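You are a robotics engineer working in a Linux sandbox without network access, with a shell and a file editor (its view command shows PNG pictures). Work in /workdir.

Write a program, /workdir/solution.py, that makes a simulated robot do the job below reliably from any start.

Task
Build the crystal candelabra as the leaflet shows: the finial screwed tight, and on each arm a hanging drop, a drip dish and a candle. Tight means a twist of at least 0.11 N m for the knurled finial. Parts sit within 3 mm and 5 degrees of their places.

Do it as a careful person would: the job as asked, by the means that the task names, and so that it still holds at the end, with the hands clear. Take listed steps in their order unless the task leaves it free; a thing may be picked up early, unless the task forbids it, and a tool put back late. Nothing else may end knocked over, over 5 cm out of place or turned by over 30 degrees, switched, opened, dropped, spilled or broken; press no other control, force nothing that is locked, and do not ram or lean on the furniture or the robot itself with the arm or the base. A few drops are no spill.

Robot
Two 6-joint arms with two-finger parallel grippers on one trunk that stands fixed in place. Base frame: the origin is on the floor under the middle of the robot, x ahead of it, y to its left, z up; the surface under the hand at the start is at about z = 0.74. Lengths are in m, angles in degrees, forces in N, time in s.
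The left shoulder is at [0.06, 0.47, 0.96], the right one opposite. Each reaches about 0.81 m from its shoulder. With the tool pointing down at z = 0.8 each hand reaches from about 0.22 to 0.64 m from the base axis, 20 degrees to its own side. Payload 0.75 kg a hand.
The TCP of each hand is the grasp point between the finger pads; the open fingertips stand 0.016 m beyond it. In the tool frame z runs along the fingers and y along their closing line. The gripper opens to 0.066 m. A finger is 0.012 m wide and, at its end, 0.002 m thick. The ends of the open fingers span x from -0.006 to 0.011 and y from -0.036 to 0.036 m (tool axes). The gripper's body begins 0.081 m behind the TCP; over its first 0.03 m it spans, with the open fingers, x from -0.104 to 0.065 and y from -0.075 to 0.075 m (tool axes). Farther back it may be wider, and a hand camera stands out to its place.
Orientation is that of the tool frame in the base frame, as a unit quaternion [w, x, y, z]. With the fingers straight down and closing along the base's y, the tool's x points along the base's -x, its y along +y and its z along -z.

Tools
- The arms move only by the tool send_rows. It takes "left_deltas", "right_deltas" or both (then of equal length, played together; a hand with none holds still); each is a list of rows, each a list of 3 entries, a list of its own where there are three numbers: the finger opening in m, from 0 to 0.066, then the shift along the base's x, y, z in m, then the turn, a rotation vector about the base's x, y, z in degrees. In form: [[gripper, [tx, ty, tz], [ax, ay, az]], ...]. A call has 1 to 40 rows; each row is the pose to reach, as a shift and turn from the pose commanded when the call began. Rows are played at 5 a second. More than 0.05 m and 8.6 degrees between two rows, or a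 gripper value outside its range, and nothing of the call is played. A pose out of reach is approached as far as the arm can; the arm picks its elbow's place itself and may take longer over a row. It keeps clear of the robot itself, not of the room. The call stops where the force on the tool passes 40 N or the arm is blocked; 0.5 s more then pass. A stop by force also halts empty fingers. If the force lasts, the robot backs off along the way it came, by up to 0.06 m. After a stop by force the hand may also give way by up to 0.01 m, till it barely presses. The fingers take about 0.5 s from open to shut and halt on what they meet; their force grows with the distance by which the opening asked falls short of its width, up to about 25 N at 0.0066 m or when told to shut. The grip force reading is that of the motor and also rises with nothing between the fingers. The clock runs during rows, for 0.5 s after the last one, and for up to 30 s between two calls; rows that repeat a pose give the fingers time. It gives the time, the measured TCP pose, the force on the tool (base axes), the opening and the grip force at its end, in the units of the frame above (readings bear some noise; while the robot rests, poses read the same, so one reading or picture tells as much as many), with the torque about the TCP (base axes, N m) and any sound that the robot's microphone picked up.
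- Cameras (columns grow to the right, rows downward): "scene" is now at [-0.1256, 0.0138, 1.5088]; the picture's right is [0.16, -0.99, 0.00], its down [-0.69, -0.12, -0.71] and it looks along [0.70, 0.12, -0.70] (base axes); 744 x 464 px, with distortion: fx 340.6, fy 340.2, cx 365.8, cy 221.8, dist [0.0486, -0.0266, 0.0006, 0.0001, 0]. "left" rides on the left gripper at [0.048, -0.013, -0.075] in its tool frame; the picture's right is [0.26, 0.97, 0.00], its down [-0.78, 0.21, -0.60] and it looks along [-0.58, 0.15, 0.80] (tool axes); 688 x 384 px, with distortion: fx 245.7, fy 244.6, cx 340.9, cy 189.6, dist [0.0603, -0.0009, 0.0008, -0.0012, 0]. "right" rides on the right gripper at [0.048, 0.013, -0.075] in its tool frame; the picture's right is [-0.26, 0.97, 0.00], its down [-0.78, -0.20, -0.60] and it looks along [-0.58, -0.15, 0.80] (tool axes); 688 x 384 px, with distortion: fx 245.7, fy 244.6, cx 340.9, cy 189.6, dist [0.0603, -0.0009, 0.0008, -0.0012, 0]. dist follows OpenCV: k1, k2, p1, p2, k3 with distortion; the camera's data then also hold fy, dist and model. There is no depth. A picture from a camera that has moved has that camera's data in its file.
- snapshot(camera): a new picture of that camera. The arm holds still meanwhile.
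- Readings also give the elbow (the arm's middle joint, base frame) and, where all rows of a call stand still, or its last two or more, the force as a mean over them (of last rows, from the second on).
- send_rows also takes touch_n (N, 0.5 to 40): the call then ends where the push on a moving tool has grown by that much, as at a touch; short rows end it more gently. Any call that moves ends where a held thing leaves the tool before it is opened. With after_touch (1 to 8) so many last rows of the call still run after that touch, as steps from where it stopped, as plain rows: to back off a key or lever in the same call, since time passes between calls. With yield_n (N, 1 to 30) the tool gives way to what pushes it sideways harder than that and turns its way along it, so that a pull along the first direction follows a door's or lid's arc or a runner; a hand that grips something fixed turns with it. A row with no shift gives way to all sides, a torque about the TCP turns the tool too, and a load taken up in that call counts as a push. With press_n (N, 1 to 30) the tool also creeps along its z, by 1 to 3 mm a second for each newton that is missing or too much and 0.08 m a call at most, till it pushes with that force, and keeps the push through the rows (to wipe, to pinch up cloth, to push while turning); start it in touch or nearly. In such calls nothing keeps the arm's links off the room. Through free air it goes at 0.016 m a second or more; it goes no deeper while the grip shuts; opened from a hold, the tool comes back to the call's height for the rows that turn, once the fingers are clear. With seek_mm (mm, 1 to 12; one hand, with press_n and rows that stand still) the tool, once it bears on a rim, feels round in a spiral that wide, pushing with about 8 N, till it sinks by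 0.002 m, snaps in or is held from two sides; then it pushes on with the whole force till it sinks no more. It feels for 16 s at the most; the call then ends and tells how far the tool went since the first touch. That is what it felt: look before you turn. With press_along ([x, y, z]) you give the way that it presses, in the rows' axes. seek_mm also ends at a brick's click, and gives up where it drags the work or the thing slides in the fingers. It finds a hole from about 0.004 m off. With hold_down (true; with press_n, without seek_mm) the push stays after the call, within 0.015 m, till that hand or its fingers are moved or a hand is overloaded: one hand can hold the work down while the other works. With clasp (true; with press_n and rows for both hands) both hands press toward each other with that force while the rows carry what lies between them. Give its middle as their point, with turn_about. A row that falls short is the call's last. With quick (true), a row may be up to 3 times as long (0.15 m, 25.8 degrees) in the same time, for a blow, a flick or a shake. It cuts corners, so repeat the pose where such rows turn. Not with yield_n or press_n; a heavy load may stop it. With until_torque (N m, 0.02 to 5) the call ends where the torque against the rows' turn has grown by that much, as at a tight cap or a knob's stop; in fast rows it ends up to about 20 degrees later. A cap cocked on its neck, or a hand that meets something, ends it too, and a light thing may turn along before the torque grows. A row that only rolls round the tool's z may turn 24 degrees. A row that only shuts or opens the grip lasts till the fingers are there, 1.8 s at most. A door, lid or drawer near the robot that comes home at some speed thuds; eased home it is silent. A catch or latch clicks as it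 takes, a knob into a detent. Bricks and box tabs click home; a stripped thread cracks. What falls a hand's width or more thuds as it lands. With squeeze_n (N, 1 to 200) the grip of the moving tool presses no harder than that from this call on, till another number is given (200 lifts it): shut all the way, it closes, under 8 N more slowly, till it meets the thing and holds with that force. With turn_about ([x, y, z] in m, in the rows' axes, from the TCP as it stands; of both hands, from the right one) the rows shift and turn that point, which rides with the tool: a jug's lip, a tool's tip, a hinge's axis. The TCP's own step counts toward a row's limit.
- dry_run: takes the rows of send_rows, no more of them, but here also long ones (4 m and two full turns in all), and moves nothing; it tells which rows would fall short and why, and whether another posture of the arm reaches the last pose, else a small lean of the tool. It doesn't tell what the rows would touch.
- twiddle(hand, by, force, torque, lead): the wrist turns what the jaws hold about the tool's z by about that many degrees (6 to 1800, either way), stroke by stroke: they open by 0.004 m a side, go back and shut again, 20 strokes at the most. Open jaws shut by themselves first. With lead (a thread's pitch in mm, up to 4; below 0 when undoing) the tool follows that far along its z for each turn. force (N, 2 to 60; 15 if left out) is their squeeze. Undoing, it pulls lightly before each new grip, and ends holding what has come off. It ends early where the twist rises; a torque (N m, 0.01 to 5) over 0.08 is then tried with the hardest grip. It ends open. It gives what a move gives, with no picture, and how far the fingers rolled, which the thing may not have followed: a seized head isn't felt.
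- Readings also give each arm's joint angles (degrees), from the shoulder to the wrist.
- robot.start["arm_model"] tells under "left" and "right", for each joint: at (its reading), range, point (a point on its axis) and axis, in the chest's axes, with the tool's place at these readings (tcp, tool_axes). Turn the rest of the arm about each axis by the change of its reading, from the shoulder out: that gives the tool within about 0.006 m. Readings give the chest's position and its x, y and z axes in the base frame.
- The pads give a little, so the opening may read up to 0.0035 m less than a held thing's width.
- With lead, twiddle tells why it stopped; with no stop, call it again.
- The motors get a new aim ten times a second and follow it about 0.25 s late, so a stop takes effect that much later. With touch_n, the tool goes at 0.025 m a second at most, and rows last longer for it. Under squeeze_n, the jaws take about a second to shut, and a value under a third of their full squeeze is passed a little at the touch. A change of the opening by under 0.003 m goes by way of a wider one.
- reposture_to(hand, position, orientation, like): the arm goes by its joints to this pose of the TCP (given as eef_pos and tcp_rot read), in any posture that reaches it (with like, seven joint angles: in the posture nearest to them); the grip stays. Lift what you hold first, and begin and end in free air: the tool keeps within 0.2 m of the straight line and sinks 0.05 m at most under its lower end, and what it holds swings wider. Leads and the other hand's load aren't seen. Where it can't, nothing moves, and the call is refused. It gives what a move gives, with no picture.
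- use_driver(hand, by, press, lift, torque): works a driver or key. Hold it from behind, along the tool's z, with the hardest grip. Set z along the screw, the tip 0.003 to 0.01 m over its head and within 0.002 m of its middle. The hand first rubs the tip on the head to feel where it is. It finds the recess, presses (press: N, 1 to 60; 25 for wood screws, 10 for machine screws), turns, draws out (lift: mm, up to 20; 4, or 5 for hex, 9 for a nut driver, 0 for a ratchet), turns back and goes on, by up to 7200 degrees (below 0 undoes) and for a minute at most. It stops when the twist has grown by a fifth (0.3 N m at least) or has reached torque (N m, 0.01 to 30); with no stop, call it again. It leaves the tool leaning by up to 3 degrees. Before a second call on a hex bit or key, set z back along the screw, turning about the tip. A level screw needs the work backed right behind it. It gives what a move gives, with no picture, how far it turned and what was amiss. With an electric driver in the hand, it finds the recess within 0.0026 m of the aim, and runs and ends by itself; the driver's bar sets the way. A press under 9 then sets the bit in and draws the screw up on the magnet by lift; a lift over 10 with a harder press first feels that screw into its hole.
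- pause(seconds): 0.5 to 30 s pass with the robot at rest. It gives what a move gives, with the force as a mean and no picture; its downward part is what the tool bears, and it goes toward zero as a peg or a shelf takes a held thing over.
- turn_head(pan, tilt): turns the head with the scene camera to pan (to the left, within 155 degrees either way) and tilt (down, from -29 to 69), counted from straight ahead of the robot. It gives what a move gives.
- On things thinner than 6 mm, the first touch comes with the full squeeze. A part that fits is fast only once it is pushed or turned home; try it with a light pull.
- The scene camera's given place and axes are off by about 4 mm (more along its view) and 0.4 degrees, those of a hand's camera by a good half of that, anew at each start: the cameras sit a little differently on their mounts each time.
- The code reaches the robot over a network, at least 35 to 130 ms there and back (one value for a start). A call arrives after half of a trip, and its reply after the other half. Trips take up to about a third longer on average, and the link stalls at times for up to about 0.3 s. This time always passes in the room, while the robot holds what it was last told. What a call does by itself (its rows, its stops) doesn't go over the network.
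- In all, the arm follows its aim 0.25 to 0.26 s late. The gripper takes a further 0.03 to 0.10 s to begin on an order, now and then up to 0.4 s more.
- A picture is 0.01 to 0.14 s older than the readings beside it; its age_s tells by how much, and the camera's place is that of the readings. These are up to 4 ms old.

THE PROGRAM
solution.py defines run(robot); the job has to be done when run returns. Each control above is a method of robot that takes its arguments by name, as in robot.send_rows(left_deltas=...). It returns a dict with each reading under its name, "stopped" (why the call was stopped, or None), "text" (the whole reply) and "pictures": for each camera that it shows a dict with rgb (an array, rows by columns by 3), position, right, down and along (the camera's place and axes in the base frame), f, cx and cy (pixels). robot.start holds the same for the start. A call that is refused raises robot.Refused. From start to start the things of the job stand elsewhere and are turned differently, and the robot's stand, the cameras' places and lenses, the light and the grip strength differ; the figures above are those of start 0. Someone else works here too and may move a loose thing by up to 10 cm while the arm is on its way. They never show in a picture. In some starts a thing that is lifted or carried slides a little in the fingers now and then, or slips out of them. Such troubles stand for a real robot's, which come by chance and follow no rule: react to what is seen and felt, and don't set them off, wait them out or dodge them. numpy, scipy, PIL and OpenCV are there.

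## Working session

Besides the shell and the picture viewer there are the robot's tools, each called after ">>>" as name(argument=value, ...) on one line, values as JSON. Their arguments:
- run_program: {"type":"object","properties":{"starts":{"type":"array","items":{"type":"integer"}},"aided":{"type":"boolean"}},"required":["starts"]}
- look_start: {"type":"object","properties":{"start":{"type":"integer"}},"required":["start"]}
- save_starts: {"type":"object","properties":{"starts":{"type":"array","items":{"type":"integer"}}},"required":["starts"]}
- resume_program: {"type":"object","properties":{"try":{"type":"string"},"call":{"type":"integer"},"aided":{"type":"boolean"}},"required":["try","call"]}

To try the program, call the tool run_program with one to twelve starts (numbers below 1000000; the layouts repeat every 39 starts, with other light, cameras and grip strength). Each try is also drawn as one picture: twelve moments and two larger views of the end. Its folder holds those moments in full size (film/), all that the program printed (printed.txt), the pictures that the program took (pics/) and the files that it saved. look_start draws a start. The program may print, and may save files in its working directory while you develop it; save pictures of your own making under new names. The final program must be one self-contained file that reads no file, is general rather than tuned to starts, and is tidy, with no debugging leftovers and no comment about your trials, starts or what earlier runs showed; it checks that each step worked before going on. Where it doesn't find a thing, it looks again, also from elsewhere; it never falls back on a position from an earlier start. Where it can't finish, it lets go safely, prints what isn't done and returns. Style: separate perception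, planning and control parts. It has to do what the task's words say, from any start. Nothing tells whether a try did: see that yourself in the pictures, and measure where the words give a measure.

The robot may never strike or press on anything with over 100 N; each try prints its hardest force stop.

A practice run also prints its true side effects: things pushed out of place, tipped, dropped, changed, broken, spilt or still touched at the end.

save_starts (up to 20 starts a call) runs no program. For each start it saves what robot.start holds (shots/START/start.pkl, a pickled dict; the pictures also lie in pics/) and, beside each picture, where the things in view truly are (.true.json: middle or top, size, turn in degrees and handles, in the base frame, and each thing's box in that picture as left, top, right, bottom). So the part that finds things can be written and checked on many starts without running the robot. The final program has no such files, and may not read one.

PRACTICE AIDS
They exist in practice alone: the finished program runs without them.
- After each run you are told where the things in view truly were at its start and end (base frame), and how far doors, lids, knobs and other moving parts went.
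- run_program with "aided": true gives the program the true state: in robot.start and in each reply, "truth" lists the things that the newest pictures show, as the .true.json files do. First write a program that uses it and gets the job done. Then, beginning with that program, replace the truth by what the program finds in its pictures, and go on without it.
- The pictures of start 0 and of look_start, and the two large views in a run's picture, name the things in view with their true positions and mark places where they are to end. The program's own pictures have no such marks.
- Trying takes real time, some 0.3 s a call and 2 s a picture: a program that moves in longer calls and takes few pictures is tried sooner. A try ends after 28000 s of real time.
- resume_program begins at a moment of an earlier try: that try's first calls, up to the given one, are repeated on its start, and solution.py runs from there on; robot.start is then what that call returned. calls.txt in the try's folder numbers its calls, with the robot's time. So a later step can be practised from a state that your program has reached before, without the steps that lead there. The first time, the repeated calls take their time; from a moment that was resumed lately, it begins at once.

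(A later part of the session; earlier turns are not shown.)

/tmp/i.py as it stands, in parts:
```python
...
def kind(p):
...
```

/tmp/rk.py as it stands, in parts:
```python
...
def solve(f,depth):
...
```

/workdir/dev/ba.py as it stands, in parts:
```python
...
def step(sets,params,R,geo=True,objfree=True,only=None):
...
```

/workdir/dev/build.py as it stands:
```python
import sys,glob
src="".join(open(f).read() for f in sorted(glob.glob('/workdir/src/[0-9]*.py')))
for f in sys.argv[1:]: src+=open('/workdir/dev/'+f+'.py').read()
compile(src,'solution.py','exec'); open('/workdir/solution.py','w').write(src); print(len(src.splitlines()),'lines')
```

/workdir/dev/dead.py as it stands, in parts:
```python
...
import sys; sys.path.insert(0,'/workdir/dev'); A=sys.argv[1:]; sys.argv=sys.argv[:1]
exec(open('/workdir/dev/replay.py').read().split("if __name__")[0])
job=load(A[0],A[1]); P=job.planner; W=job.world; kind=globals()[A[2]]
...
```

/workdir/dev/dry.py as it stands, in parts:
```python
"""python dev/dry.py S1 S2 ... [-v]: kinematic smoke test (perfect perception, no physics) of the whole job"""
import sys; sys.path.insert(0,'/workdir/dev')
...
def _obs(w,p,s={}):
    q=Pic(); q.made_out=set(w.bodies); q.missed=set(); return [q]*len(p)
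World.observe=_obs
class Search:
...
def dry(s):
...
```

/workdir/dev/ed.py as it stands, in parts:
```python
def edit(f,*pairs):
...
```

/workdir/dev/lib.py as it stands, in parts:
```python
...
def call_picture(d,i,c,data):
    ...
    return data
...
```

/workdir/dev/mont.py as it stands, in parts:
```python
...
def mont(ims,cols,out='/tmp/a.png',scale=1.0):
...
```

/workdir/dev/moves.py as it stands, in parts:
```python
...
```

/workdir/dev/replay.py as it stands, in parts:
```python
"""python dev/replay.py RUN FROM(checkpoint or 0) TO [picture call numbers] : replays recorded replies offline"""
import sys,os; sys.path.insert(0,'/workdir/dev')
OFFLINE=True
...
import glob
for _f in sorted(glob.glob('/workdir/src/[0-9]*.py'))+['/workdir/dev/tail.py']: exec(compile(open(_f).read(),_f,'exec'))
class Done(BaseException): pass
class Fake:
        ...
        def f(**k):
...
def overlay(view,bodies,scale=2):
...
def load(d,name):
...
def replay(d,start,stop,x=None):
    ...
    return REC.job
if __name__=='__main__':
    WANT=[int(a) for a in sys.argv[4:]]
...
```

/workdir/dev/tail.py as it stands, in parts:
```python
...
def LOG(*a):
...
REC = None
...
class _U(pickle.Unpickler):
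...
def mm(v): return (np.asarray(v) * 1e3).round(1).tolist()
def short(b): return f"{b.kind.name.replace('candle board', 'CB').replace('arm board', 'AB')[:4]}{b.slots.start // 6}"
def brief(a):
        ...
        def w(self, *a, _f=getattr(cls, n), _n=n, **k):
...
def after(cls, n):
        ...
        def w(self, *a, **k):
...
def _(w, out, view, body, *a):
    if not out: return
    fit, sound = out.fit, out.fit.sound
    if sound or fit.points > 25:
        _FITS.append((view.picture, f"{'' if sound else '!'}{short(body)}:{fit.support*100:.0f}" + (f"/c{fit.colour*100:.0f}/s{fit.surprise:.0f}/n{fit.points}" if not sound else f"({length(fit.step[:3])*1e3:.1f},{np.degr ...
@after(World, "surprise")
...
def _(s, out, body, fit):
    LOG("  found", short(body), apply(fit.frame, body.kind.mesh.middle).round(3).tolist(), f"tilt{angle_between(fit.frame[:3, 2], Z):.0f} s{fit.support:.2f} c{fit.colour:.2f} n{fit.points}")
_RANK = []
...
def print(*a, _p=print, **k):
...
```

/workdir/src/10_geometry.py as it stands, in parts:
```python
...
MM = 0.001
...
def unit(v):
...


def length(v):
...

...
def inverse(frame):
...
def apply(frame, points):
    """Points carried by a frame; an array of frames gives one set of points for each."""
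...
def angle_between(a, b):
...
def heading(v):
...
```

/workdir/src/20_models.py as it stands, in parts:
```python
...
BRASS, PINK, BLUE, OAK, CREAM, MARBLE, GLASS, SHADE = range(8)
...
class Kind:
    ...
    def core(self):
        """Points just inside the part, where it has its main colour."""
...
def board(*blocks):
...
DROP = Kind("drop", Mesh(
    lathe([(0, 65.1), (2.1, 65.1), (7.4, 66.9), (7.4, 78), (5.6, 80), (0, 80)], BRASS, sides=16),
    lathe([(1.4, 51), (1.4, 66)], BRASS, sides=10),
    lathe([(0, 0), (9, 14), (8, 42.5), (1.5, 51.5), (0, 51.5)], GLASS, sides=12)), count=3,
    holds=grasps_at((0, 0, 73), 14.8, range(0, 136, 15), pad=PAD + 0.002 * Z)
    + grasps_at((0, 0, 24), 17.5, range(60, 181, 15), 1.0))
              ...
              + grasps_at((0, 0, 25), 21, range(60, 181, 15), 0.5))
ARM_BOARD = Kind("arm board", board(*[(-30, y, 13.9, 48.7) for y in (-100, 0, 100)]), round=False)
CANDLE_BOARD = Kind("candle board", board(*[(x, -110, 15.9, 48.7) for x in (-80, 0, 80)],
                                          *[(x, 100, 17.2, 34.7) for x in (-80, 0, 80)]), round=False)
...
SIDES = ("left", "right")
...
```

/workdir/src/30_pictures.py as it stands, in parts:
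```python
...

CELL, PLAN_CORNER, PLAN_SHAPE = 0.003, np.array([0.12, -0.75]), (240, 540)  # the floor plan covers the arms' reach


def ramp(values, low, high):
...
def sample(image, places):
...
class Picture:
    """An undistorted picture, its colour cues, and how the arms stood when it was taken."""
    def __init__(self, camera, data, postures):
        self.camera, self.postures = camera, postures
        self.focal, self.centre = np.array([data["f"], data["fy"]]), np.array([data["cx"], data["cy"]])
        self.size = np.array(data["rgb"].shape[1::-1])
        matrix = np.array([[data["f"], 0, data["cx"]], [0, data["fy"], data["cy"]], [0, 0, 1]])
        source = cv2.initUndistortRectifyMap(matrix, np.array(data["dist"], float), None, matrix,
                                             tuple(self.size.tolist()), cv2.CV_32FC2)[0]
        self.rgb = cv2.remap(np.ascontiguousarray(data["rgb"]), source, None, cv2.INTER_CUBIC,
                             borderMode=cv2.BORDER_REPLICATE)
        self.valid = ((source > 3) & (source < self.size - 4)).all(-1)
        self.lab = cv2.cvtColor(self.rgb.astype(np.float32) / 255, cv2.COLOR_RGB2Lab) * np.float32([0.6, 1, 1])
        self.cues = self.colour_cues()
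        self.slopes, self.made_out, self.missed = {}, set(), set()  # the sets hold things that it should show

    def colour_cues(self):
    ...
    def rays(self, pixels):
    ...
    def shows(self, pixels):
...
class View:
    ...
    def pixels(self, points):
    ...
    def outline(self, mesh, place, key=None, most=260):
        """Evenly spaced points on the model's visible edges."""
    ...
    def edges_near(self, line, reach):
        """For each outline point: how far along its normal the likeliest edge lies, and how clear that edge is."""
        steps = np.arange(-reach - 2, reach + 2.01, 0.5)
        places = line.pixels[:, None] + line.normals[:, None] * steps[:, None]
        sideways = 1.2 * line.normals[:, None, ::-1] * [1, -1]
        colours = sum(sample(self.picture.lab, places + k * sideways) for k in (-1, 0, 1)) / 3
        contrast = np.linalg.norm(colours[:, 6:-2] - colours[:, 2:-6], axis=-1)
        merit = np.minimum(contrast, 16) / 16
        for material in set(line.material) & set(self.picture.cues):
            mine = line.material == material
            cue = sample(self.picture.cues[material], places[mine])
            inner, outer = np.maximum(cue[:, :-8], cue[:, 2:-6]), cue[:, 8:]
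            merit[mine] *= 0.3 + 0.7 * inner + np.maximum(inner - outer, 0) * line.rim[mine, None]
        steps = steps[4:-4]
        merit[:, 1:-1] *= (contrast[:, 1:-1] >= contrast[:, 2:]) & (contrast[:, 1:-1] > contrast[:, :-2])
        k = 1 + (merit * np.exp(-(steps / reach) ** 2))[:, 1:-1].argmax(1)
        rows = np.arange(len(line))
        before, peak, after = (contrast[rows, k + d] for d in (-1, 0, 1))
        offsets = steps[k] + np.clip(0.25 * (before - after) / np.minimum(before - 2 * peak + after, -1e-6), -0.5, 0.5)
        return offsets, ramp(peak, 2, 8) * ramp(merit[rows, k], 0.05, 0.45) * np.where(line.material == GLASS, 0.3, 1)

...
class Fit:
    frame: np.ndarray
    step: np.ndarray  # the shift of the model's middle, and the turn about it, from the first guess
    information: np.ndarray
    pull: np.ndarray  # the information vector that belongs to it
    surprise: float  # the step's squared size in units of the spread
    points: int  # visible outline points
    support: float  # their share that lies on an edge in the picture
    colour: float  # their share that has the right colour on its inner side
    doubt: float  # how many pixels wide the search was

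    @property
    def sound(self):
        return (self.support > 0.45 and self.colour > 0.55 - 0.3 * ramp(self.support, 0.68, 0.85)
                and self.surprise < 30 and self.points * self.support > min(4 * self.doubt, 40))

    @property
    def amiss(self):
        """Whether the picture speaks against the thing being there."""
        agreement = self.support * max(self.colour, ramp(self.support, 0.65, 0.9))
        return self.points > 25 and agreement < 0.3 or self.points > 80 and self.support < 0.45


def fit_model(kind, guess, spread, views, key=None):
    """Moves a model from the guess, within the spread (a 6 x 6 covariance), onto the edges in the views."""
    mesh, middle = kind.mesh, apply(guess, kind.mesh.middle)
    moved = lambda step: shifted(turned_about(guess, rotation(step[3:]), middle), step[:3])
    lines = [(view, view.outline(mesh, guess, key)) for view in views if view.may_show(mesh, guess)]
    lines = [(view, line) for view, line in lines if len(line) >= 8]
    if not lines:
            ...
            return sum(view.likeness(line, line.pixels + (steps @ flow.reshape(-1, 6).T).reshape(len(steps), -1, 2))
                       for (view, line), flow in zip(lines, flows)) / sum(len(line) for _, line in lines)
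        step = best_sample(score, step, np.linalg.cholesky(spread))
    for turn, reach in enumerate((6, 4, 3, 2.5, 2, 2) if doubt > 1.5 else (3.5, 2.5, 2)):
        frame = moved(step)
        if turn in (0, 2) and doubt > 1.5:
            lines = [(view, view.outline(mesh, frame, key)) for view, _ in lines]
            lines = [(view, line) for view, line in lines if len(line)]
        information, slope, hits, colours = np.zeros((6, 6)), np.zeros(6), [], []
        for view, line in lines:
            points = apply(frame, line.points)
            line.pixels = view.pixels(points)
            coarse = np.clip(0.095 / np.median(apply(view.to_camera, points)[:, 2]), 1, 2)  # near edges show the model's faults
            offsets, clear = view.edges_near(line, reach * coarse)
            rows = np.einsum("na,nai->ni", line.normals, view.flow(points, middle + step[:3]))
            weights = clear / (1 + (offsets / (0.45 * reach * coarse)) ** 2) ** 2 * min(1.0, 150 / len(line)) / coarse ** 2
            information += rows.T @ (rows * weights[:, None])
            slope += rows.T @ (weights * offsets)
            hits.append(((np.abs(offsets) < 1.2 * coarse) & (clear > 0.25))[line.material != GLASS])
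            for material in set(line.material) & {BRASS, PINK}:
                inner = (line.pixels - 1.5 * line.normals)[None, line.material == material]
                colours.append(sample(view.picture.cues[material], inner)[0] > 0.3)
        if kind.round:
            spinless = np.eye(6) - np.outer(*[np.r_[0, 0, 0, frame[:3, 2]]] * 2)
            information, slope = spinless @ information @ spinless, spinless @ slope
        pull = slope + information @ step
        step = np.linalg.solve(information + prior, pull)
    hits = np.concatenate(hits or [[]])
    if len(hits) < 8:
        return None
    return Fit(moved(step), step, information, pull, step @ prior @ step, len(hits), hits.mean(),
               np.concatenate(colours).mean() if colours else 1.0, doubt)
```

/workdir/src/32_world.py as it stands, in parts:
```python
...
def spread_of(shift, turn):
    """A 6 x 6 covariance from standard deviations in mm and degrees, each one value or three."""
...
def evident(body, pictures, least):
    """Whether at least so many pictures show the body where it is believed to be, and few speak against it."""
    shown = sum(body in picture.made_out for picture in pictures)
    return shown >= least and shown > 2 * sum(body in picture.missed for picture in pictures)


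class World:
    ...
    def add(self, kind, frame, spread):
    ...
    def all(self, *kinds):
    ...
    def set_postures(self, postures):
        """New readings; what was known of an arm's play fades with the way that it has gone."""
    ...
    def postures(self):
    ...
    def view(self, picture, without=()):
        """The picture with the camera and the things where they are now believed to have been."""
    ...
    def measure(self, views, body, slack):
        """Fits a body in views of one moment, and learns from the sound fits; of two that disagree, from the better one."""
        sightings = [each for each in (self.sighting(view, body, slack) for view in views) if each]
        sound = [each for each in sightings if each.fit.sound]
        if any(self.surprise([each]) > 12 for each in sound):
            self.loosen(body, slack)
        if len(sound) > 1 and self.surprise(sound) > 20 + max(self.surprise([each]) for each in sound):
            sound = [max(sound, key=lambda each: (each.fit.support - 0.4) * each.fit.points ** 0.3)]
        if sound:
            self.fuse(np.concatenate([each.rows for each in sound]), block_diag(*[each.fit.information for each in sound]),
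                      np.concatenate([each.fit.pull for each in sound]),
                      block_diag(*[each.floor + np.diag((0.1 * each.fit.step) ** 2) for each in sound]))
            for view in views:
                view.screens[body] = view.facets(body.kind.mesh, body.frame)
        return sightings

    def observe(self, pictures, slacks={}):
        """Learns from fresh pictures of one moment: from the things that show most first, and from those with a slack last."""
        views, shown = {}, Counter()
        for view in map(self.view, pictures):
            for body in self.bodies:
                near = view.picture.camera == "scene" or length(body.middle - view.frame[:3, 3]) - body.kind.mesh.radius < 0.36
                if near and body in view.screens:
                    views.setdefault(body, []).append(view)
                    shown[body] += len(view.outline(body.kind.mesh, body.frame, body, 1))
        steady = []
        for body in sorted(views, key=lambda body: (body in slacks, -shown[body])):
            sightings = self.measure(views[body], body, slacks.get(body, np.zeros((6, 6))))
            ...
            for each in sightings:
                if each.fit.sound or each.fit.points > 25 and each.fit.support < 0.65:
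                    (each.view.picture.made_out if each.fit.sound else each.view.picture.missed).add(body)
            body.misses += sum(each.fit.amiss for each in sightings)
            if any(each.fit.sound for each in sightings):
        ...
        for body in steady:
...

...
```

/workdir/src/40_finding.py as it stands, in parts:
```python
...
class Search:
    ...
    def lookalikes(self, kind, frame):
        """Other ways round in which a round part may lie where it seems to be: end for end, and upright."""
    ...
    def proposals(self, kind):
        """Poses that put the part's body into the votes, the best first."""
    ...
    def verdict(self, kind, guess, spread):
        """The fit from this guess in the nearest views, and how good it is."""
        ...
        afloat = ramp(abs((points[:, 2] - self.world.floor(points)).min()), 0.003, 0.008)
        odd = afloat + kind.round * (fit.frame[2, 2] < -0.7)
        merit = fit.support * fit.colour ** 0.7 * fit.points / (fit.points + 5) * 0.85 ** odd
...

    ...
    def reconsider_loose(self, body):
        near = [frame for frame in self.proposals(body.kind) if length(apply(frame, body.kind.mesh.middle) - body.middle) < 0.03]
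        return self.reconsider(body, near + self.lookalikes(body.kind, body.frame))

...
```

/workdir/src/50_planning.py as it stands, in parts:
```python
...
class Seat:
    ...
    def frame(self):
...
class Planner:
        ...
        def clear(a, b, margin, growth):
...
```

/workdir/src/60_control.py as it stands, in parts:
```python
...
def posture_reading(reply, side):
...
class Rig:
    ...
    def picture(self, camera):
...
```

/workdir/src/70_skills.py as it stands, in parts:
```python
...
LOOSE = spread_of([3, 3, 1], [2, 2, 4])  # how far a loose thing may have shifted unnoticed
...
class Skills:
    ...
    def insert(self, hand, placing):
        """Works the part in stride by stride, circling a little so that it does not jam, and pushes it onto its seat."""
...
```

```bash
cd /workdir && export OMP_NUM_THREADS=1 OPENBLAS_NUM_THREADS=1; cat > /tmp/t5.py <<'EOF'
import sys; sys.path.insert(0,'/workdir/dev')
exec(open('/workdir/dev/replay.py').read().split("if __name__")[0])
@after(World,"measure")
def _(w,out,views,body,slack):
    if isinstance(body.parent,Limb):
        for e in out:
            R=body.frame[:3,:3]; f=e.fit; C=np.linalg.inv(f.information+np.linalg.inv(spread_of(20,30)))
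            LOG('   FIT',e.view.picture.camera,f.sound,f"s{f.support:.2f} n{f.points}",mm(R.T@f.step[:3]),np.degrees(R.T@f.step[3:]).round(1),'sd',np.degrees(np.sqrt(np.diag(R.T@C[3:,3:]@R))).round(1))
        LOG('   believed tilt',round(angle_between(body.frame[:3,2],Z),1),'yaw',round(heading(body.frame[:3,0]),1),mm(body.middle),[(t['centre'],t['yaw'],t['tilt']) for t in REC.last.get('truth',[]) if 'scroll' in t['name'] and length(np.array(t['centre'])-body.middle)<0.03])
replay('023_start9',259,286)
EOF
python /tmp/t5.py | grep -E "FIT|believed|WATCH"| cut -c1-200
```

```text
[263]    FIT left True s0.80 n285 [0.0, -0.0, 0.0] [-0. -0. -0.] sd [0.2 0.1 0.1]
[263]    FIT right True s0.91 n90 [0.2, -0.5, 0.4] [-0.1  0.   0.8] sd [2.1 0.3 1.3]
[263]    believed tilt 0.1 yaw 104.6 [367.8, 209.4, 911.4] [([0.371, 0.209, 0.91], 104.0, 0)]
[263]   WATCH arm19  offset [-0.7, -0.6, 32.6] depth -12.8 tilt [0.1, 0.0, -0.1]
[266]    FIT left True s0.81 n286 [-0.1, 0.2, -0.2] [ 0. -0. -0.] sd [0.2 0.1 0.1]
[266]    FIT right True s0.92 n97 [0.0, 0.1, -0.1] [-1.1 -0.3  0.2] sd [2.2 0.3 1.4]
[266]    believed tilt 0.3 yaw 104.9 [367.4, 210.0, 903.5] [([0.371, 0.21, 0.902], 105.0, 0)]
[266]   WATCH arm19  offset [-0.2, -0.8, 24.8] depth -5.0 tilt [-0.2, 0.1, 0.1]
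[269]    FIT left True s0.83 n282 [-0.2, -0.3, -0.2] [-0.9  0.3  0.2] sd [0.2 0.1 0.1]
[269]    FIT right True s0.79 n138 [-0.1, -0.7, 0.1] [ 0.7  0.6 -0.5] sd [1.  0.2 1.1]
[269]    believed tilt 1.6 yaw 104.8 [365.8, 209.3, 896.6] [([0.37, 0.209, 0.895], 105.0, 2)]
[269]   WATCH arm19  offset [0.7, 1.1, 16.1] depth 3.7 tilt [-0.2, -1.4, 0.0]
[273]    FIT left True s0.82 n288 [-0.2, -0.2, -0.2] [-0.9  0.3  0.2] sd [0.2 0.1 0.1]
[273]    FIT right True s0.90 n99 [0.0, -0.3, 0.2] [-0.2 -0.   0.1] sd [1.5 0.3 0.9]
[273]    believed tilt 3.6 yaw 105.5 [366.9, 210.9, 902.1] [([0.371, 0.211, 0.901], 105.0, 4)]
[273]   WATCH arm19  offset [1.6, -3.4, 22.1] depth -2.3 tilt [-3.3, -1.0, 0.7]
[277]    FIT left True s0.79 n282 [-0.3, -0.4, -0.2] [-1.1  0.5  0.1] sd [0.2 0.2 0.1]
[277]    FIT right True s0.90 n144 [0.0, -2.2, -0.1] [ 5.4  1.4 -1.1] sd [0.7 0.1 1.2]
[277]    believed tilt 6.2 yaw 103.6 [367.9, 209.6, 896.1] [([0.37, 0.21, 0.895], 105.0, 1)]
[277]   WATCH arm19  offset [-0.2, 4.9, 17.1] depth 2.7 tilt [6.3, -0.4, -1.2]
[281]    FIT left True s0.79 n285 [0.2, 1.1, 0.3] [-6.4 -0.5  1.3] sd [0.2 0.1 0.1]
[281]    FIT right True s0.90 n112 [0.4, 0.2, 0.7] [-4.2 -0.5  1.6] sd [1.1 0.2 0.6]
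[281]    believed tilt 6.0 yaw 106.0 [365.7, 210.1, 901.4] [([0.369, 0.21, 0.9], 106.0, 7)]
[281]   WATCH arm19  offset [1.3, -4.2, 21.5] depth -1.7 tilt [-5.7, -1.1, 1.1]
[285]    FIT left True s0.78 n282 [-0.2, 0.6, -0.4] [-0.1  0.2 -0.2] sd [0.2 0.2 0.1]
[285]    FIT right True s0.89 n151 [0.2, -1.5, -0.2] [ 7.   1.1 -0.6] sd [0.7 0.1 1.2]
[285]    believed tilt 7.3 yaw 104.3 [368.5, 209.7, 895.0] [([0.371, 0.209, 0.894], 104.0, 2)]
[285]   WATCH arm19  offset [-0.1, 4.3, 15.5] depth 4.3 tilt [7.4, -0.8, -0.4]
```

```bash
cd /workdir && export OMP_NUM_THREADS=1 OPENBLAS_NUM_THREADS=1; python - <<'EOF'
import sys; sys.path.insert(0,'/workdir/dev')
from ed import edit
edit('src/32_world.py',("key=lambda each: (each.fit.support - 0.4) * each.fit.points ** 0.3)]","key=lambda each: each.fit.support * each.fit.points)]"),
("of two that disagree, from the better one","of two that disagree, from the richer one"))
EOF
python /tmp/t5.py | grep -E "believed"| cut -c1-200; grep -n -E "examine|reconsider|close_in.*fini|SETBACK" runs/023_start68/log.txt | head -12 | cut -c1-220
```

```text
[263]    believed tilt 0.1 yaw 104.6 [367.8, 209.4, 911.4] [([0.371, 0.209, 0.91], 104.0, 0)]
[266]    believed tilt 0.3 yaw 104.9 [367.4, 210.0, 903.5] [([0.371, 0.21, 0.902], 105.0, 0)]
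[269]    believed tilt 1.6 yaw 104.8 [365.8, 209.3, 896.6] [([0.37, 0.209, 0.895], 105.0, 2)]
[273]    believed tilt 3.6 yaw 105.5 [366.9, 210.9, 902.1] [([0.371, 0.211, 0.901], 105.0, 4)]
[277]    believed tilt 1.3 yaw 104.8 [367.0, 209.5, 896.3] [([0.37, 0.21, 0.895], 105.0, 1)]
[281]    believed tilt 6.5 yaw 106.0 [365.6, 210.2, 901.5] [([0.369, 0.21, 0.9], 106.0, 7)]
[285]    believed tilt 1.7 yaw 104.6 [367.4, 209.4, 895.3] [([0.371, 0.209, 0.894], 104.0, 2)]
35:[25] > examine fini24 cpu15
40:[32]   reconsider fini24 True ['w1.62 m0.79 tilt1', 'w1.41 m0.73 tilt1', 'w1.38 m0.73 tilt1', 'w0.24 m0.45 tilt104', 'w0.13 m0.43 tilt105', 'w0.08 m0.42 tilt179']
43:[35] > close_in left fini24 <left c2.4 w28 h0.0 lean0 tool2 at[0.343, 0.184, 0.757]> cpu17
58:[47]   reconsider fini24 True ['w0.87 m0.64 tilt68', 'w0.56 m0.55 tilt63', 'w0.55 m0.55 tilt64', 'w0.37 m0.50 tilt56', 'w0.33 m0.50 tilt46', 'w0.31 m0.49 tilt40']
87:[76] > examine colu20 cpu22
92:[82]   reconsider colu20 True ['w2.31 m0.76 tilt0', 'w2.24 m0.75 tilt0', 'w2.24 m0.75 tilt0']
137:[119] > examine fini24 cpu32
143:[126]   reconsider fini24 True ['w0.33 m0.47 tilt82', 'w0.17 m0.44 tilt82']
146:[128] > close_in left fini24 <left c2.3 w28 h0.0 lean75 tool7 at[0.49, 0.465, 0.773]> cpu37
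173:[151] SETBACK the left arm cannot reach along the line
180:[160]   reconsider fini24 False []
185:[163]   reconsider fini24 False []
```

```bash
cd /workdir && export OMP_NUM_THREADS=1 OPENBLAS_NUM_THREADS=1; python dev/replay.py 023_start68 119 127 2>&1 | grep -E "reconsider|found|Error|line " | cut -c1-200; python dev/moves.py 023_start68 finial | head -12; sed -n 44,62p runs/023_start68/log.txt | cut -c1-200
```

```text
[126]   found fini24 [0.486, 0.475, 0.768] tilt81 s0.65 c0.68 n158
[126]   reconsider fini24 0.4841570813340437 ['w0.38 m0.48 tilt81', 'w0.22 m0.45 tilt82']
0 start knurled finial [0.345, 0.18, 0.765] 0
50 send_rows knurled finial [0.499, 0.437, 0.767] 93
175 send_rows knurled finial [0.495, 0.516, 0.757] 131
213 send_rows knurled finial [0.364, 0.11, 0.996] 0
246 send_rows knurled finial [0.364, 0.11, 0.993] 0
276 send_rows knurled finial [0.364, 0.11, 0.99] 0
[36]   look left AB9:76(2.1,0) arm12:78 !fini24:91/c93/s1/n43
[37]   slide err [-0.5, 0.7, -0.1] 0.3deg F [-4.7, 3.5, -1.0]
[38]   look left AB9:71 arm12:100 fini24:100(1.6,4)
[39]   slide err [0.7, -1.0, 0.8] 0.1deg F [-5.5, 6.8, 0.6]
[40]   slide err [1.1, -0.6, 0.3] 0.1deg F [-1.3, 2.1, -0.7]
[41]   slide err [0.5, -0.6, 0.4] 0.1deg F [-0.9, -0.2, -1.5]
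[42]   grip 0.0 -> 27.2 23.1
[43]   slide err [-1.0, 0.9, -0.2] 0.3deg F [-3.2, 5.0, -3.4]
[44]   look left arm12:73 AB9:76 fini24:88(2.8,16)
[44] checkpoint
[44] > set_down left cpu18
[46]   slide err [2.9, -2.7, 5.2] 1.2deg F [-3.4, -1.6, 0.2]
[47]   look left AB9:83(1.1,0) arm19:91(2.0,0) !fini24:41/c58/s24/n66 !fini24:47/c61/s7/n72
[47]   found fini24 [0.506, 0.453, 0.775] tilt68 s0.86 c0.71 n77
[47]   reconsider fini24 True ['w0.87 m0.64 tilt68', 'w0.56 m0.55 tilt63', 'w0.55 m0.55 tilt64', 'w0.37 m0.50 tilt56', 'w0.33 m0.50 tilt46', 'w0.31 m0.49 tilt40']
[48]   slide err [4.4, -5.8, 11.6] 1.2deg F [-5.3, -6.7, 17.2]
[50]   grip 45.2 -> 45.3 0.0
[51]   slide err [-1.0, -6.8, -2.9] 1.3deg F [2.3, -2.9, -3.2]
[52]   look left AB9:71(1.8,0) arm19:47(1.6,1) colu20:97(1.2,1) fini24:63(15.5,7)
```

```bash
cd /workdir && export OMP_NUM_THREADS=1 OPENBLAS_NUM_THREADS=1; cat > /tmp/t6.py <<'EOF'
import sys; sys.path.insert(0,'/workdir/dev')
exec(open('/workdir/dev/replay.py').read().split("if __name__")[0])
def rl(s,body):
    LOG('belief',mm(body.middle),body.frame[:3,2].round(2).tolist(), 'core',mm(body.kind.core.mean(0)))
    G=s.lookalikes(body.kind,body.frame)+[f for f in s.proposals(body.kind) if length(apply(f,body.kind.mesh.middle)-body.middle)<0.06]
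    for g in [body.frame]+G:
        v=s.verdict(body.kind,g,spread_of(2.5,0.15/body.kind.mesh.radius))
        if v.fit: LOG(mm(apply(g,body.kind.mesh.middle)),g[:3,2].round(2).tolist(),'->',mm(apply(v.fit.frame,body.kind.mesh.middle)),v.fit.frame[:3,2].round(2).tolist(),f"m{v.merit:.2f} s{v.fit.support:.2f} c{v.fit.colour:.2f} n{v.fit.points}")
    ims=[]
    for v in s.views:
        im=overlay(v,[body],4); u=(v.picture.size-v.pixels(body.middle))*4; x,y=np.clip(u.astype(int),220,v.picture.size*4-220); ims.append(im[y-220:y+220,x-220:x+220])
    mont(ims,3,scale=1); raise Done()
Search.reconsider_loose=rl
replay('023_start68',119,127)
EOF
python /tmp/t6.py | tail -14 | cut -c1-200; sed -n '/def core/,/^$/p;/def resting_turns/,/^$/p' src/20_models.py
```

```text
[126] belief [484.9, 476.0, 784.4] [-0.09, 0.09, 0.99] core [-0.2, -0.2, 10.2]
[126] [484.9, 476.0, 784.4] [-0.09, 0.09, 0.99] -> [490.9, 469.3, 787.3] [-0.02, 0.37, 0.93] m0.32 s0.55 c0.57 n111
[126] [487.1, 473.5, 755.1] [0.09, -0.09, -0.99] -> [490.3, 464.4, 753.0] [-0.06, 0.09, -0.99] m0.14 s0.40 c0.38 n197
[126] [486.2, 475.2, 779.0] [0.0, 0.0, 1.0] -> [491.6, 465.3, 774.1] [0.07, -0.01, 1.0] m0.12 s0.29 c0.37 n35
[126] [497.1, 444.4, 768.0] [0.35, -0.94, 0.0] -> [497.3, 443.6, 766.3] [0.34, -0.94, -0.01] m0.51 s0.70 c0.66 n170
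[126] [486.4, 473.5, 768.0] [-0.36, 0.93, 0.0] -> [486.2, 475.0, 768.3] [-0.31, 0.94, 0.15] m0.48 s0.65 c0.68 n158
[126] [491.3, 475.4, 767.9] [-0.03, 1.0, 0.0] -> [489.2, 476.0, 768.4] [-0.14, 0.98, 0.14] m0.45 s0.62 c0.65 n169
[126] [502.4, 448.6, 767.7] [0.61, -0.79, 0.0] -> [497.7, 443.8, 766.2] [0.38, -0.93, 0.01] m0.55 s0.72 c0.70 n169
[126] [490.9, 444.2, 767.9] [-0.05, -1.0, 0.0] -> [496.9, 443.5, 766.7] [0.29, -0.96, -0.06] m0.47 s0.66 c0.64 n171
[126] [481.0, 449.0, 768.0] [-0.64, -0.77, 0.0] -> [480.7, 449.6, 766.7] [-0.67, -0.73, -0.11] m0.25 s0.41 c0.52 n174
[126] [486.2, 446.9, 767.9] [-0.3, -0.95, 0.0] -> [489.8, 444.3, 767.8] [-0.13, -0.99, -0.02] m0.24 s0.43 c0.46 n161
[126] [500.8, 473.8, 767.7] [0.56, 0.83, 0.0] -> [500.2, 474.6, 767.7] [0.5, 0.87, -0.01] m0.25 s0.41 c0.51 n171
[126] [476.9, 463.5, 768.0] [-0.94, 0.34, 0.0] -> [477.1, 464.6, 768.1] [-0.94, 0.34, 0.06] m0.22 s0.39 c0.47 n163
[126] [507.2, 463.1, 767.7] [0.96, 0.28, 0.0] -> [506.1, 465.8, 768.0] [0.97, 0.2, -0.16] m0.24 s0.40 c0.51 n174
    def core(self):
        """Points just inside the part, where it has its main colour."""
        points, materials, normals = self.surface
        points = (points - 0.0015 * normals)[materials == self.material]
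        points = points[np.unique(np.floor(points / 0.008), axis=0, return_index=True)[1]]
        return points[::1 + len(points) // 90]

    def resting_turns(self):
        """Ways in which the part may lie about."""
        if not self.round:
            return Rotation.random(2500, random_state=0).as_matrix()
        tilts = turns_about(0, np.array([0, 15, 30, 180] if self.lying == 180 else [0, self.lying, 180]))
        headings = turns_about(2, np.arange(0, 360, 20))
        return (headings[:, None, None] @ tilts[:, None] @ headings[::3]).reshape(-1, 3, 3)
```

View /tmp/a.png

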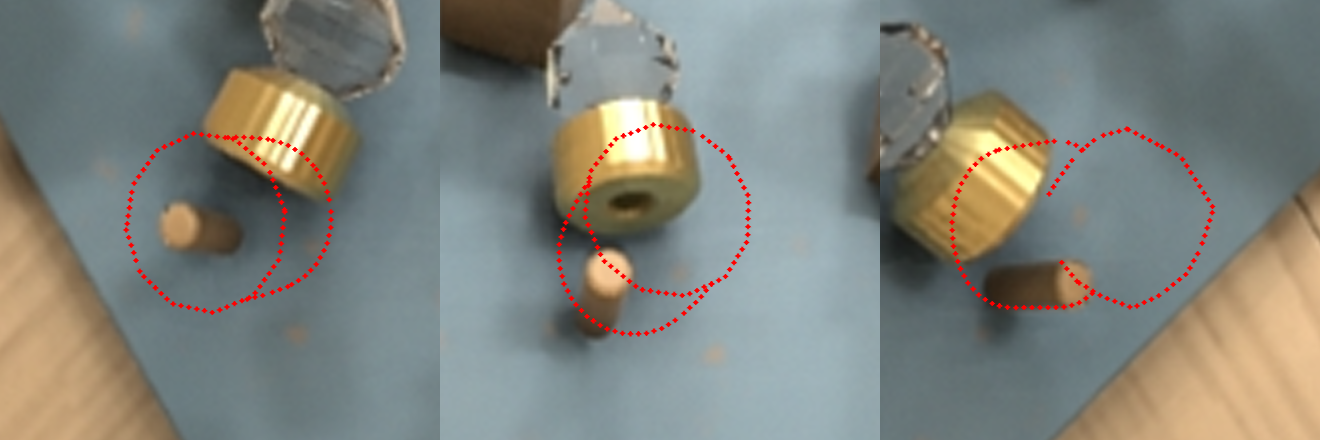

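```bash
cd /workdir && export OMP_NUM_THREADS=1 OPENBLAS_NUM_THREADS=1; sed -n '/^def board/,/^$/p;/^HOLDERS/,/^$/p' src/20_models.py; cat > /tmp/t7.py <<'EOF'
import sys; sys.path.insert(0,'/workdir/dev')
exec(open('/workdir/dev/replay.py').read().split("if __name__")[0])
def rl(s,body):
    B=s.world.all(ARM_BOARD)[0].frame
    for pts in ([(178,226),(608-440,271),(1072-880,283)],[(228,238),(600-440,325),(998-880,290)]):
        A=np.zeros((3,3)); b=np.zeros(3)
        for v,p in zip(s.views,pts):
            u=(v.picture.size-v.pixels(body.middle))*4; xy=np.clip(u.astype(int),220,v.picture.size*4-220)
            px=v.picture.size-(xy-220+np.array(p)+0.5)/4-0.5
            d=unit(v.frame[:3,:3]@v.picture.rays(px)); M=np.eye(3)-np.outer(d,d); A+=M; b+=M@v.frame[:3,3]
        LOG('peg',mm(apply(inverse(B),np.linalg.solve(A,b))))
    for g in [f for f in s.proposals(body.kind) if length(apply(f,body.kind.mesh.middle)-body.middle)<0.06]:
        v=s.verdict(body.kind,g,spread_of(2.5,0.15/body.kind.mesh.radius))
        if v.fit and v.merit>0.4:
            H=[]
            for view in s.views:
                line=view.outline(body.kind.mesh,v.fit.frame); line=line[line.material==GLASS]
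                o,c=view.edges_near(line,3); H.append(c/0.3*(np.abs(o)<2.5))
            LOG(v.fit.frame[:3,2].round(2).tolist(),f"m{v.merit:.2f}",[f"{h.mean():.2f}/{len(h)}" for h in H])
    raise Done()
Search.reconsider_loose=rl
replay('023_start68',119,127)
EOF
python /tmp/t7.py | tail -8 | cut -c1-200
```

```text
def board(*blocks):
    return Mesh(box((-120, 120), (-160, 160), (0, 14), BLUE),
                *[box((x - half, x + half), (y - half, y + half), (13, top), OAK) for x, y, half, top in blocks])

HOLDERS = {ARM: [pose((-0.03, y, 0.0487), about(Y, 3)) for y in (-0.1, 0, 0.1)],
           DROP: [pose((x, -0.11, 0.014)) for x in (-0.08, 0, 0.08)],
           CANDLE: [pose((x, 0.1, 0.014)) for x in (-0.08, 0, 0.08)]}

[126]   look left arm12:84 AB9:97 arm25:87 arm11:88 !fini24:58/c52/s11/n48 !fini24:42/c39/s13/n36
[126] peg [-90.1, 59.9, 38.3]
[126] peg [-90.8, 59.1, 13.1]
[126] [0.34, -0.94, -0.01] m0.51 ['0.96/47', '0.88/36', '0.97/37']
[126] [-0.31, 0.94, 0.15] m0.48 ['0.16/52', '0.12/53', '0.03/50']
[126] [-0.14, 0.98, 0.14] m0.45 ['0.00/51', '0.06/55', '0.13/51']
[126] [0.38, -0.93, 0.01] m0.55 ['0.94/46', '0.83/37', '0.89/37']
[126] [0.29, -0.96, -0.06] m0.47 ['0.90/47', '0.89/37', '0.94/37']
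```

```bash
cd /workdir && export OMP_NUM_THREADS=1 OPENBLAS_NUM_THREADS=1; cat > /tmp/t8.py <<'EOF'
import sys; sys.path.insert(0,'/workdir/dev')
exec(open('/workdir/dev/replay.py').read().split("if __name__")[0])
OUT=[]
def HOOK(w,p):
    if p.camera!='scene':
        v=w.view(p)
        for B in w.all(ARM_BOARD,CANDLE_BOARD):
            g=np.stack(np.meshgrid(np.arange(120,-120,-1),np.arange(160,-160,-1),[14],indexing='ij'),-1)[:,:,0]*MM
            px=v.pixels(apply(B.frame,g)); ok=p.shows(px)
            if ok.mean()>0.8: OUT.append((B.kind.name,ok.mean(),sample(p.rgb,px)[...,::-1]*ok[...,None].astype(np.uint8)))
ims=[]
for r in ('023_start68','023_start14'):
    OUT.clear(); _L=LOG; LOG=lambda *a:None
    replay(r,0,26); LOG=_L
    for n in ('arm board','candle board'):
        ims+=[o[2] for o in sorted([o for o in OUT if o[0]==n],key=lambda o:-o[1])[:2]]
mont(ims,4,scale=1.1)
EOF
python /tmp/t8.py | tail -8 | cut -c1-200
```

```text
(no output)
```

View /tmp/a.png

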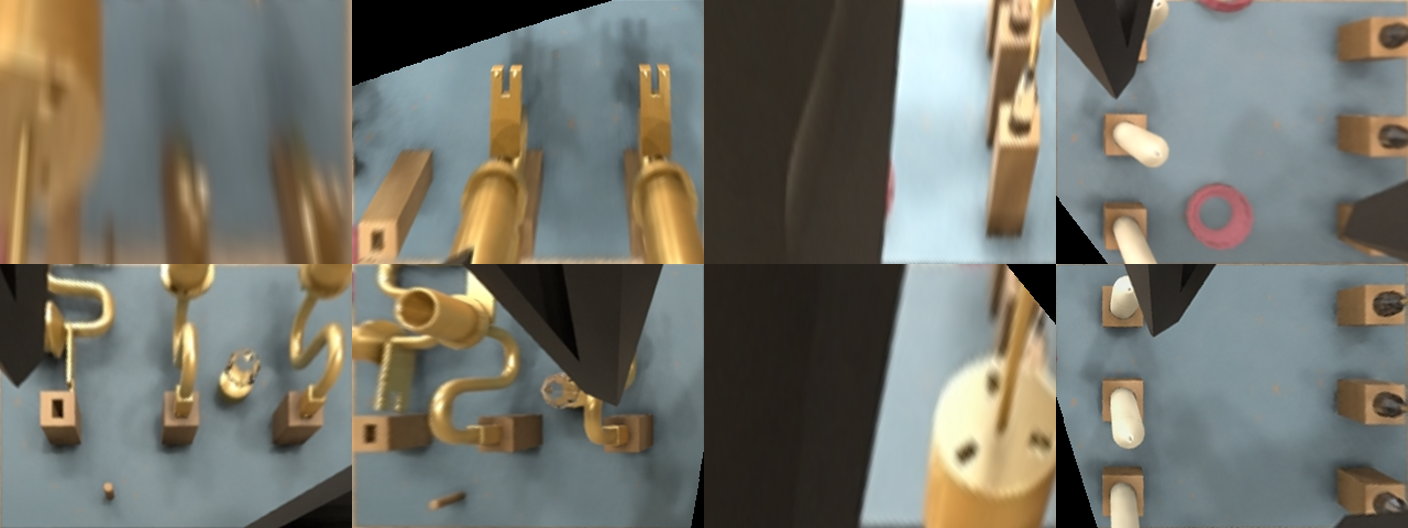

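```bash
cd /workdir && export OMP_NUM_THREADS=1 OPENBLAS_NUM_THREADS=1; python - <<'EOF'
import sys; sys.path.insert(0,'/workdir/dev')
from ed import edit
edit('src/20_models.py',("board(*[(-30, y, 13.9, 48.7) for y in (-100, 0, 100)]), round=False)","board(*[(-30, y, 13.9, 48.7) for y in (-100, 0, 100)], (-90, 60, 3.3, 38)), round=False)"))
edit('src/30_pictures.py',
('''    colour: float  # their share that has the right colour on its inner side
''','''    colour: float  # their share that has the right colour on its inner side
    glass: float  # the share of the outline of clear glass, if it has one, that lies near an edge
'''),
("hits, colours = np.zeros((6, 6)), np.zeros(6), [], []","hits, colours, glints = np.zeros((6, 6)), np.zeros(6), [], [], []"),
('''            for material in set(line.material) & {BRASS, PINK}:
''','''            glints += list((clear / GLASS_WEIGHT * (np.abs(offsets) < 2 * coarse))[line.material == GLASS])
            for material in set(line.material) & {BRASS, PINK}:
'''),
("np.concatenate(colours).mean() if colours else 1.0, doubt)","np.concatenate(colours).mean() if colours else 1.0, np.mean(glints) if len(glints) > 15 else 1.0, doubt)"),
("np.where(line.material == GLASS, 0.3, 1)","np.where(line.material == GLASS, GLASS_WEIGHT, 1)"),
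('''  # the floor plan covers the arms' reach
''','''  # the floor plan covers the arms' reach
GLASS_WEIGHT = 0.3  # how far the edges of clear glass are trusted
'''))
edit('dev/tail.py',
('''{fit.support*100:.0f}" + (''','''{fit.support*100:.0f}" + (f"g{fit.glass*100:.0f}" if fit.glass < 1 else "") + ('''),
('''c{fit.colour:.2f} n{fit.points}")''','''c{fit.colour:.2f} g{fit.glass:.2f} n{fit.points}")'''))
EOF
cat > /tmp/t9.py <<'EOF'
import sys; sys.path.insert(0,'/workdir/dev')
exec(open('/workdir/dev/replay.py').read().split("if __name__")[0])
# observe every recorded hand picture with the recorded beliefs of the nearest checkpoint
import re
d,a,b=sys.argv[1],int(sys.argv[2]),int(sys.argv[3])
cks=sorted(int(f.split('/')[-1][:-4]) for f in glob.glob(f'/workdir/runs/{d}/ck/[0-9]*.pkl')); a=max(c for c in cks if c<=a)
job=load(d,a); w=job.world; C=REC.C
for i in range(a+1,b+1):
    n,k,o=C[i]; REC.count=i
    if n=='snapshot':
        c=k['camera']; w.observe([Picture(c,call_picture(None,0,c,o['pictures'][c]),w.postures())],{x:LOOSE for x in w.all(DROP) })
    elif isinstance(o,dict): w.set_postures({x:posture_reading(o,x) for x in SIDES})
EOF
f(){ python /tmp/t9.py $1 $2 $3 | python -c "
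import sys,re
for l in sys.stdin:
    w=re.sub(r'\([^)]*\)','',l).split(); r=[x for x in w if 'drop' in x or 'fini' in x]
    if r or 'look' not in l: print(w[0],*r,end='; ')
print()"; }; f 023_start9 962 986; f 023_start14 728 741; f 023_start39 717 731;  f 023_start61 750 763; for s in 14 68 3 25; do python dev/replay.py 023_start$s 0 26 | grep -E "found (drop|fini)" | cut -c1-100; done
```

```text
[966] !drop13:50g1/c90/s6/n30 !drop13:39g11/c94/s4/n33 drop14:68g52; [970] !drop13:49g38/c85/s9/n39 !drop13:50g24/c100/s3/n38; [972] fini24:92g88 drop12:94g68; [974] fini24:100g91 drop12:71g76; [976] fini24:75g85 !drop13:43g10/c80/s9/n44 !drop13:39g20/c98/s3/n44; [978] fini24:95g93 !drop13:48g15/c97/s6/n29 !drop13:70g19/c100/s3/n40; [980] fini24:80 drop12:92g72; [982] drop12:74g81; [984] fini24:97g46 drop12:89g93; [986] drop12:93g99; 
[730] fini24:92g74; [734] fini24:92g77; [736] drop14:100; [739] fini24:72 drop13:100g70; 
[714] drop14:74g40; [716] drop14:70g91; [722] !fini25:82g87/c21/s2/n39 drop13:90g60; [724] drop12:100g70; [729] drop14:81g44; [731] fini25:100; 
[752] fini24:100g87 drop13:86; [755] fini24:100g84 drop15:94g94; [757] drop15:91g99; [759] fini24:86g95; [761] fini24:89g80 drop14:100g91; [763] fini24:100g86 !drop14:81g80/c100/s0/n27 !drop14:81g84/c100/s0/n27; 
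[24]   found drop13 [0.375, -0.124, 0.794] tilt1 s0.92 c0.98 g0.89 n92
[24]   found drop14 [0.377, -0.205, 0.795] tilt1 s0.94 c0.95 g0.98 n110
[24]   found drop15 [0.376, -0.285, 0.794] tilt1 s0.92 c0.94 g0.92 n152
[24]   found fini24 [0.426, 0.464, 0.778] tilt3 s0.72 c0.96 g0.87 n53
[25]   found drop13 [0.34, -0.17, 0.794] tilt1 s0.82 c0.93 g0.91 n74
[25]   found drop14 [0.342, -0.251, 0.794] tilt2 s0.91 c0.81 g0.86 n150
[25]   found drop15 [0.343, -0.33, 0.794] tilt2 s0.97 c0.97 g0.89 n143
[25]   found fini24 [0.343, 0.184, 0.765] tilt2 s0.93 c0.94 g0.90 n87
[25]   found drop13 [0.322, -0.091, 0.794] tilt1 s0.79 c0.86 g0.93 n57
[25]   found drop14 [0.318, -0.171, 0.794] tilt1 s0.80 c0.77 g0.92 n56
[25]   found drop15 [0.312, -0.251, 0.794] tilt2 s0.88 c0.90 g0.88 n175
[25]   found fini24 [0.42, 0.624, 0.755] tilt88 s0.87 c0.97 g0.44 n105
[24]   found drop14 [0.286, -0.199, 0.794] tilt1 s0.73 c0.89 g0.97 n122
[24]   found drop15 [0.286, -0.279, 0.795] tilt1 s0.95 c0.89 g0.95 n84
[24]   found drop16 [0.284, -0.359, 0.794] tilt1 s0.88 c0.84 g0.92 n153
[24]   found fini24 [0.361, 0.486, 0.766] tilt2 s0.86 c0.93 g0.70 n73
```

```bash
cd /workdir && export OMP_NUM_THREADS=1 OPENBLAS_NUM_THREADS=1; python - <<'EOF'
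import sys; sys.path.insert(0,'/workdir/dev')
from ed import edit
edit('src/30_pictures.py',
("        self.slopes, self.made_out, self.missed = {}, set(), set()  # the sets hold things that it should show\n","        self.slopes, self.testimony = {}, {}\n"),
('''or self.points > 80 and self.support < 0.45
''','''or self.points > 80 and self.support < 0.45

    @property
    def testimony(self):
        """1 if the picture clearly shows the thing there, -1 if it ought to and does not, and otherwise 0."""
        if self.sound and self.glass > 0.3:
            return 1
        return -int(self.points > 25 and (self.support < 0.65 or self.glass < 0.2))
'''))
edit('src/32_world.py',
('''                if each.fit.sound or each.fit.points > 25 and each.fit.support < 0.65:
                    (each.view.picture.made_out if each.fit.sound else each.view.picture.missed).add(body)
''','''                each.view.picture.testimony[body] = each.fit.testimony
'''),
('''    shown = sum(body in picture.made_out for picture in pictures)
    return shown >= least and shown > 2 * sum(body in picture.missed for picture in pictures)
''','''    told = Counter(picture.testimony.get(body) for picture in pictures)
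    return told[1] >= least and told[1] > 2 * told[-1]
'''))
edit('src/40_finding.py',
("odd = afloat + kind.round * (fit.frame[2, 2] < -0.7)","odd = afloat + kind.round * (fit.frame[2, 2] < -0.7) + 2 * ramp(fit.glass, 0.45, 0.15)"),
('''        near = [frame for frame in self.proposals(body.kind) if length(apply(frame, body.kind.mesh.middle) - body.middle) < 0.03]
''','''        middle = body.kind.core.mean(0)
        near = [frame for frame in self.proposals(body.kind) if length(apply(frame - body.frame, middle)) < 0.03]
'''))
edit('dev/dry.py',("q.made_out=set(w.bodies); q.missed=set();","q.testimony={b:1 for b in w.bodies};"))
EOF
grep -n "made_out\|missed" src/*.py dev/tail.py dev/replay.py; grep -n "^def apply" -A4 src/10_geometry.py; python dev/replay.py 023_start68 119 127 2>&1 | grep -E "reconsider|found|Error|line " | cut -c1-200;  python dev/replay.py 023_start9 974 986 2>&1 | grep -E "reconsider|found|Error|line |SETB|seated" | cut -c1-200; python dev/dry.py 14
```

```text
src/70_skills.py:222:                raise Setback(f"the fingers missed the {body.kind.name}")
src/70_skills.py:451:            raise Setback("the fingers missed the finial")
45:def apply(frame, points):
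46-    """Points carried by a frame; an array of frames gives one set of points for each."""
47-    shift = frame[:3, 3] if frame.ndim == 2 else frame[..., None, :3, 3]
48-    return np.asarray(points) @ np.swapaxes(frame[..., :3, :3], -1, -2) + shift
49-
[126]   found fini24 [0.498, 0.444, 0.766] tilt89 s0.72 c0.70 g0.82 n169
[126]   reconsider fini24 0.5484951126221227 ['w0.69 m0.55 tilt89', 'w0.55 m0.52 tilt91', 'w0.44 m0.49 tilt90']
[986]   reconsider drop13 0 []
[986] SETBACK the drop has come off
14 ok missing [] calls 663 rows 5900 pass 4 down 2 slide 0 nowit 0 noroute 0 tight 2 cpu82 []
```

```bash
cd /workdir && cp -r src backup/src_024 && python dev/build.py tail x3 && df -h /workdir | tail -1
```

```text
3183 lines
/dev/vda        252G  6.1G   76G   8% /
```

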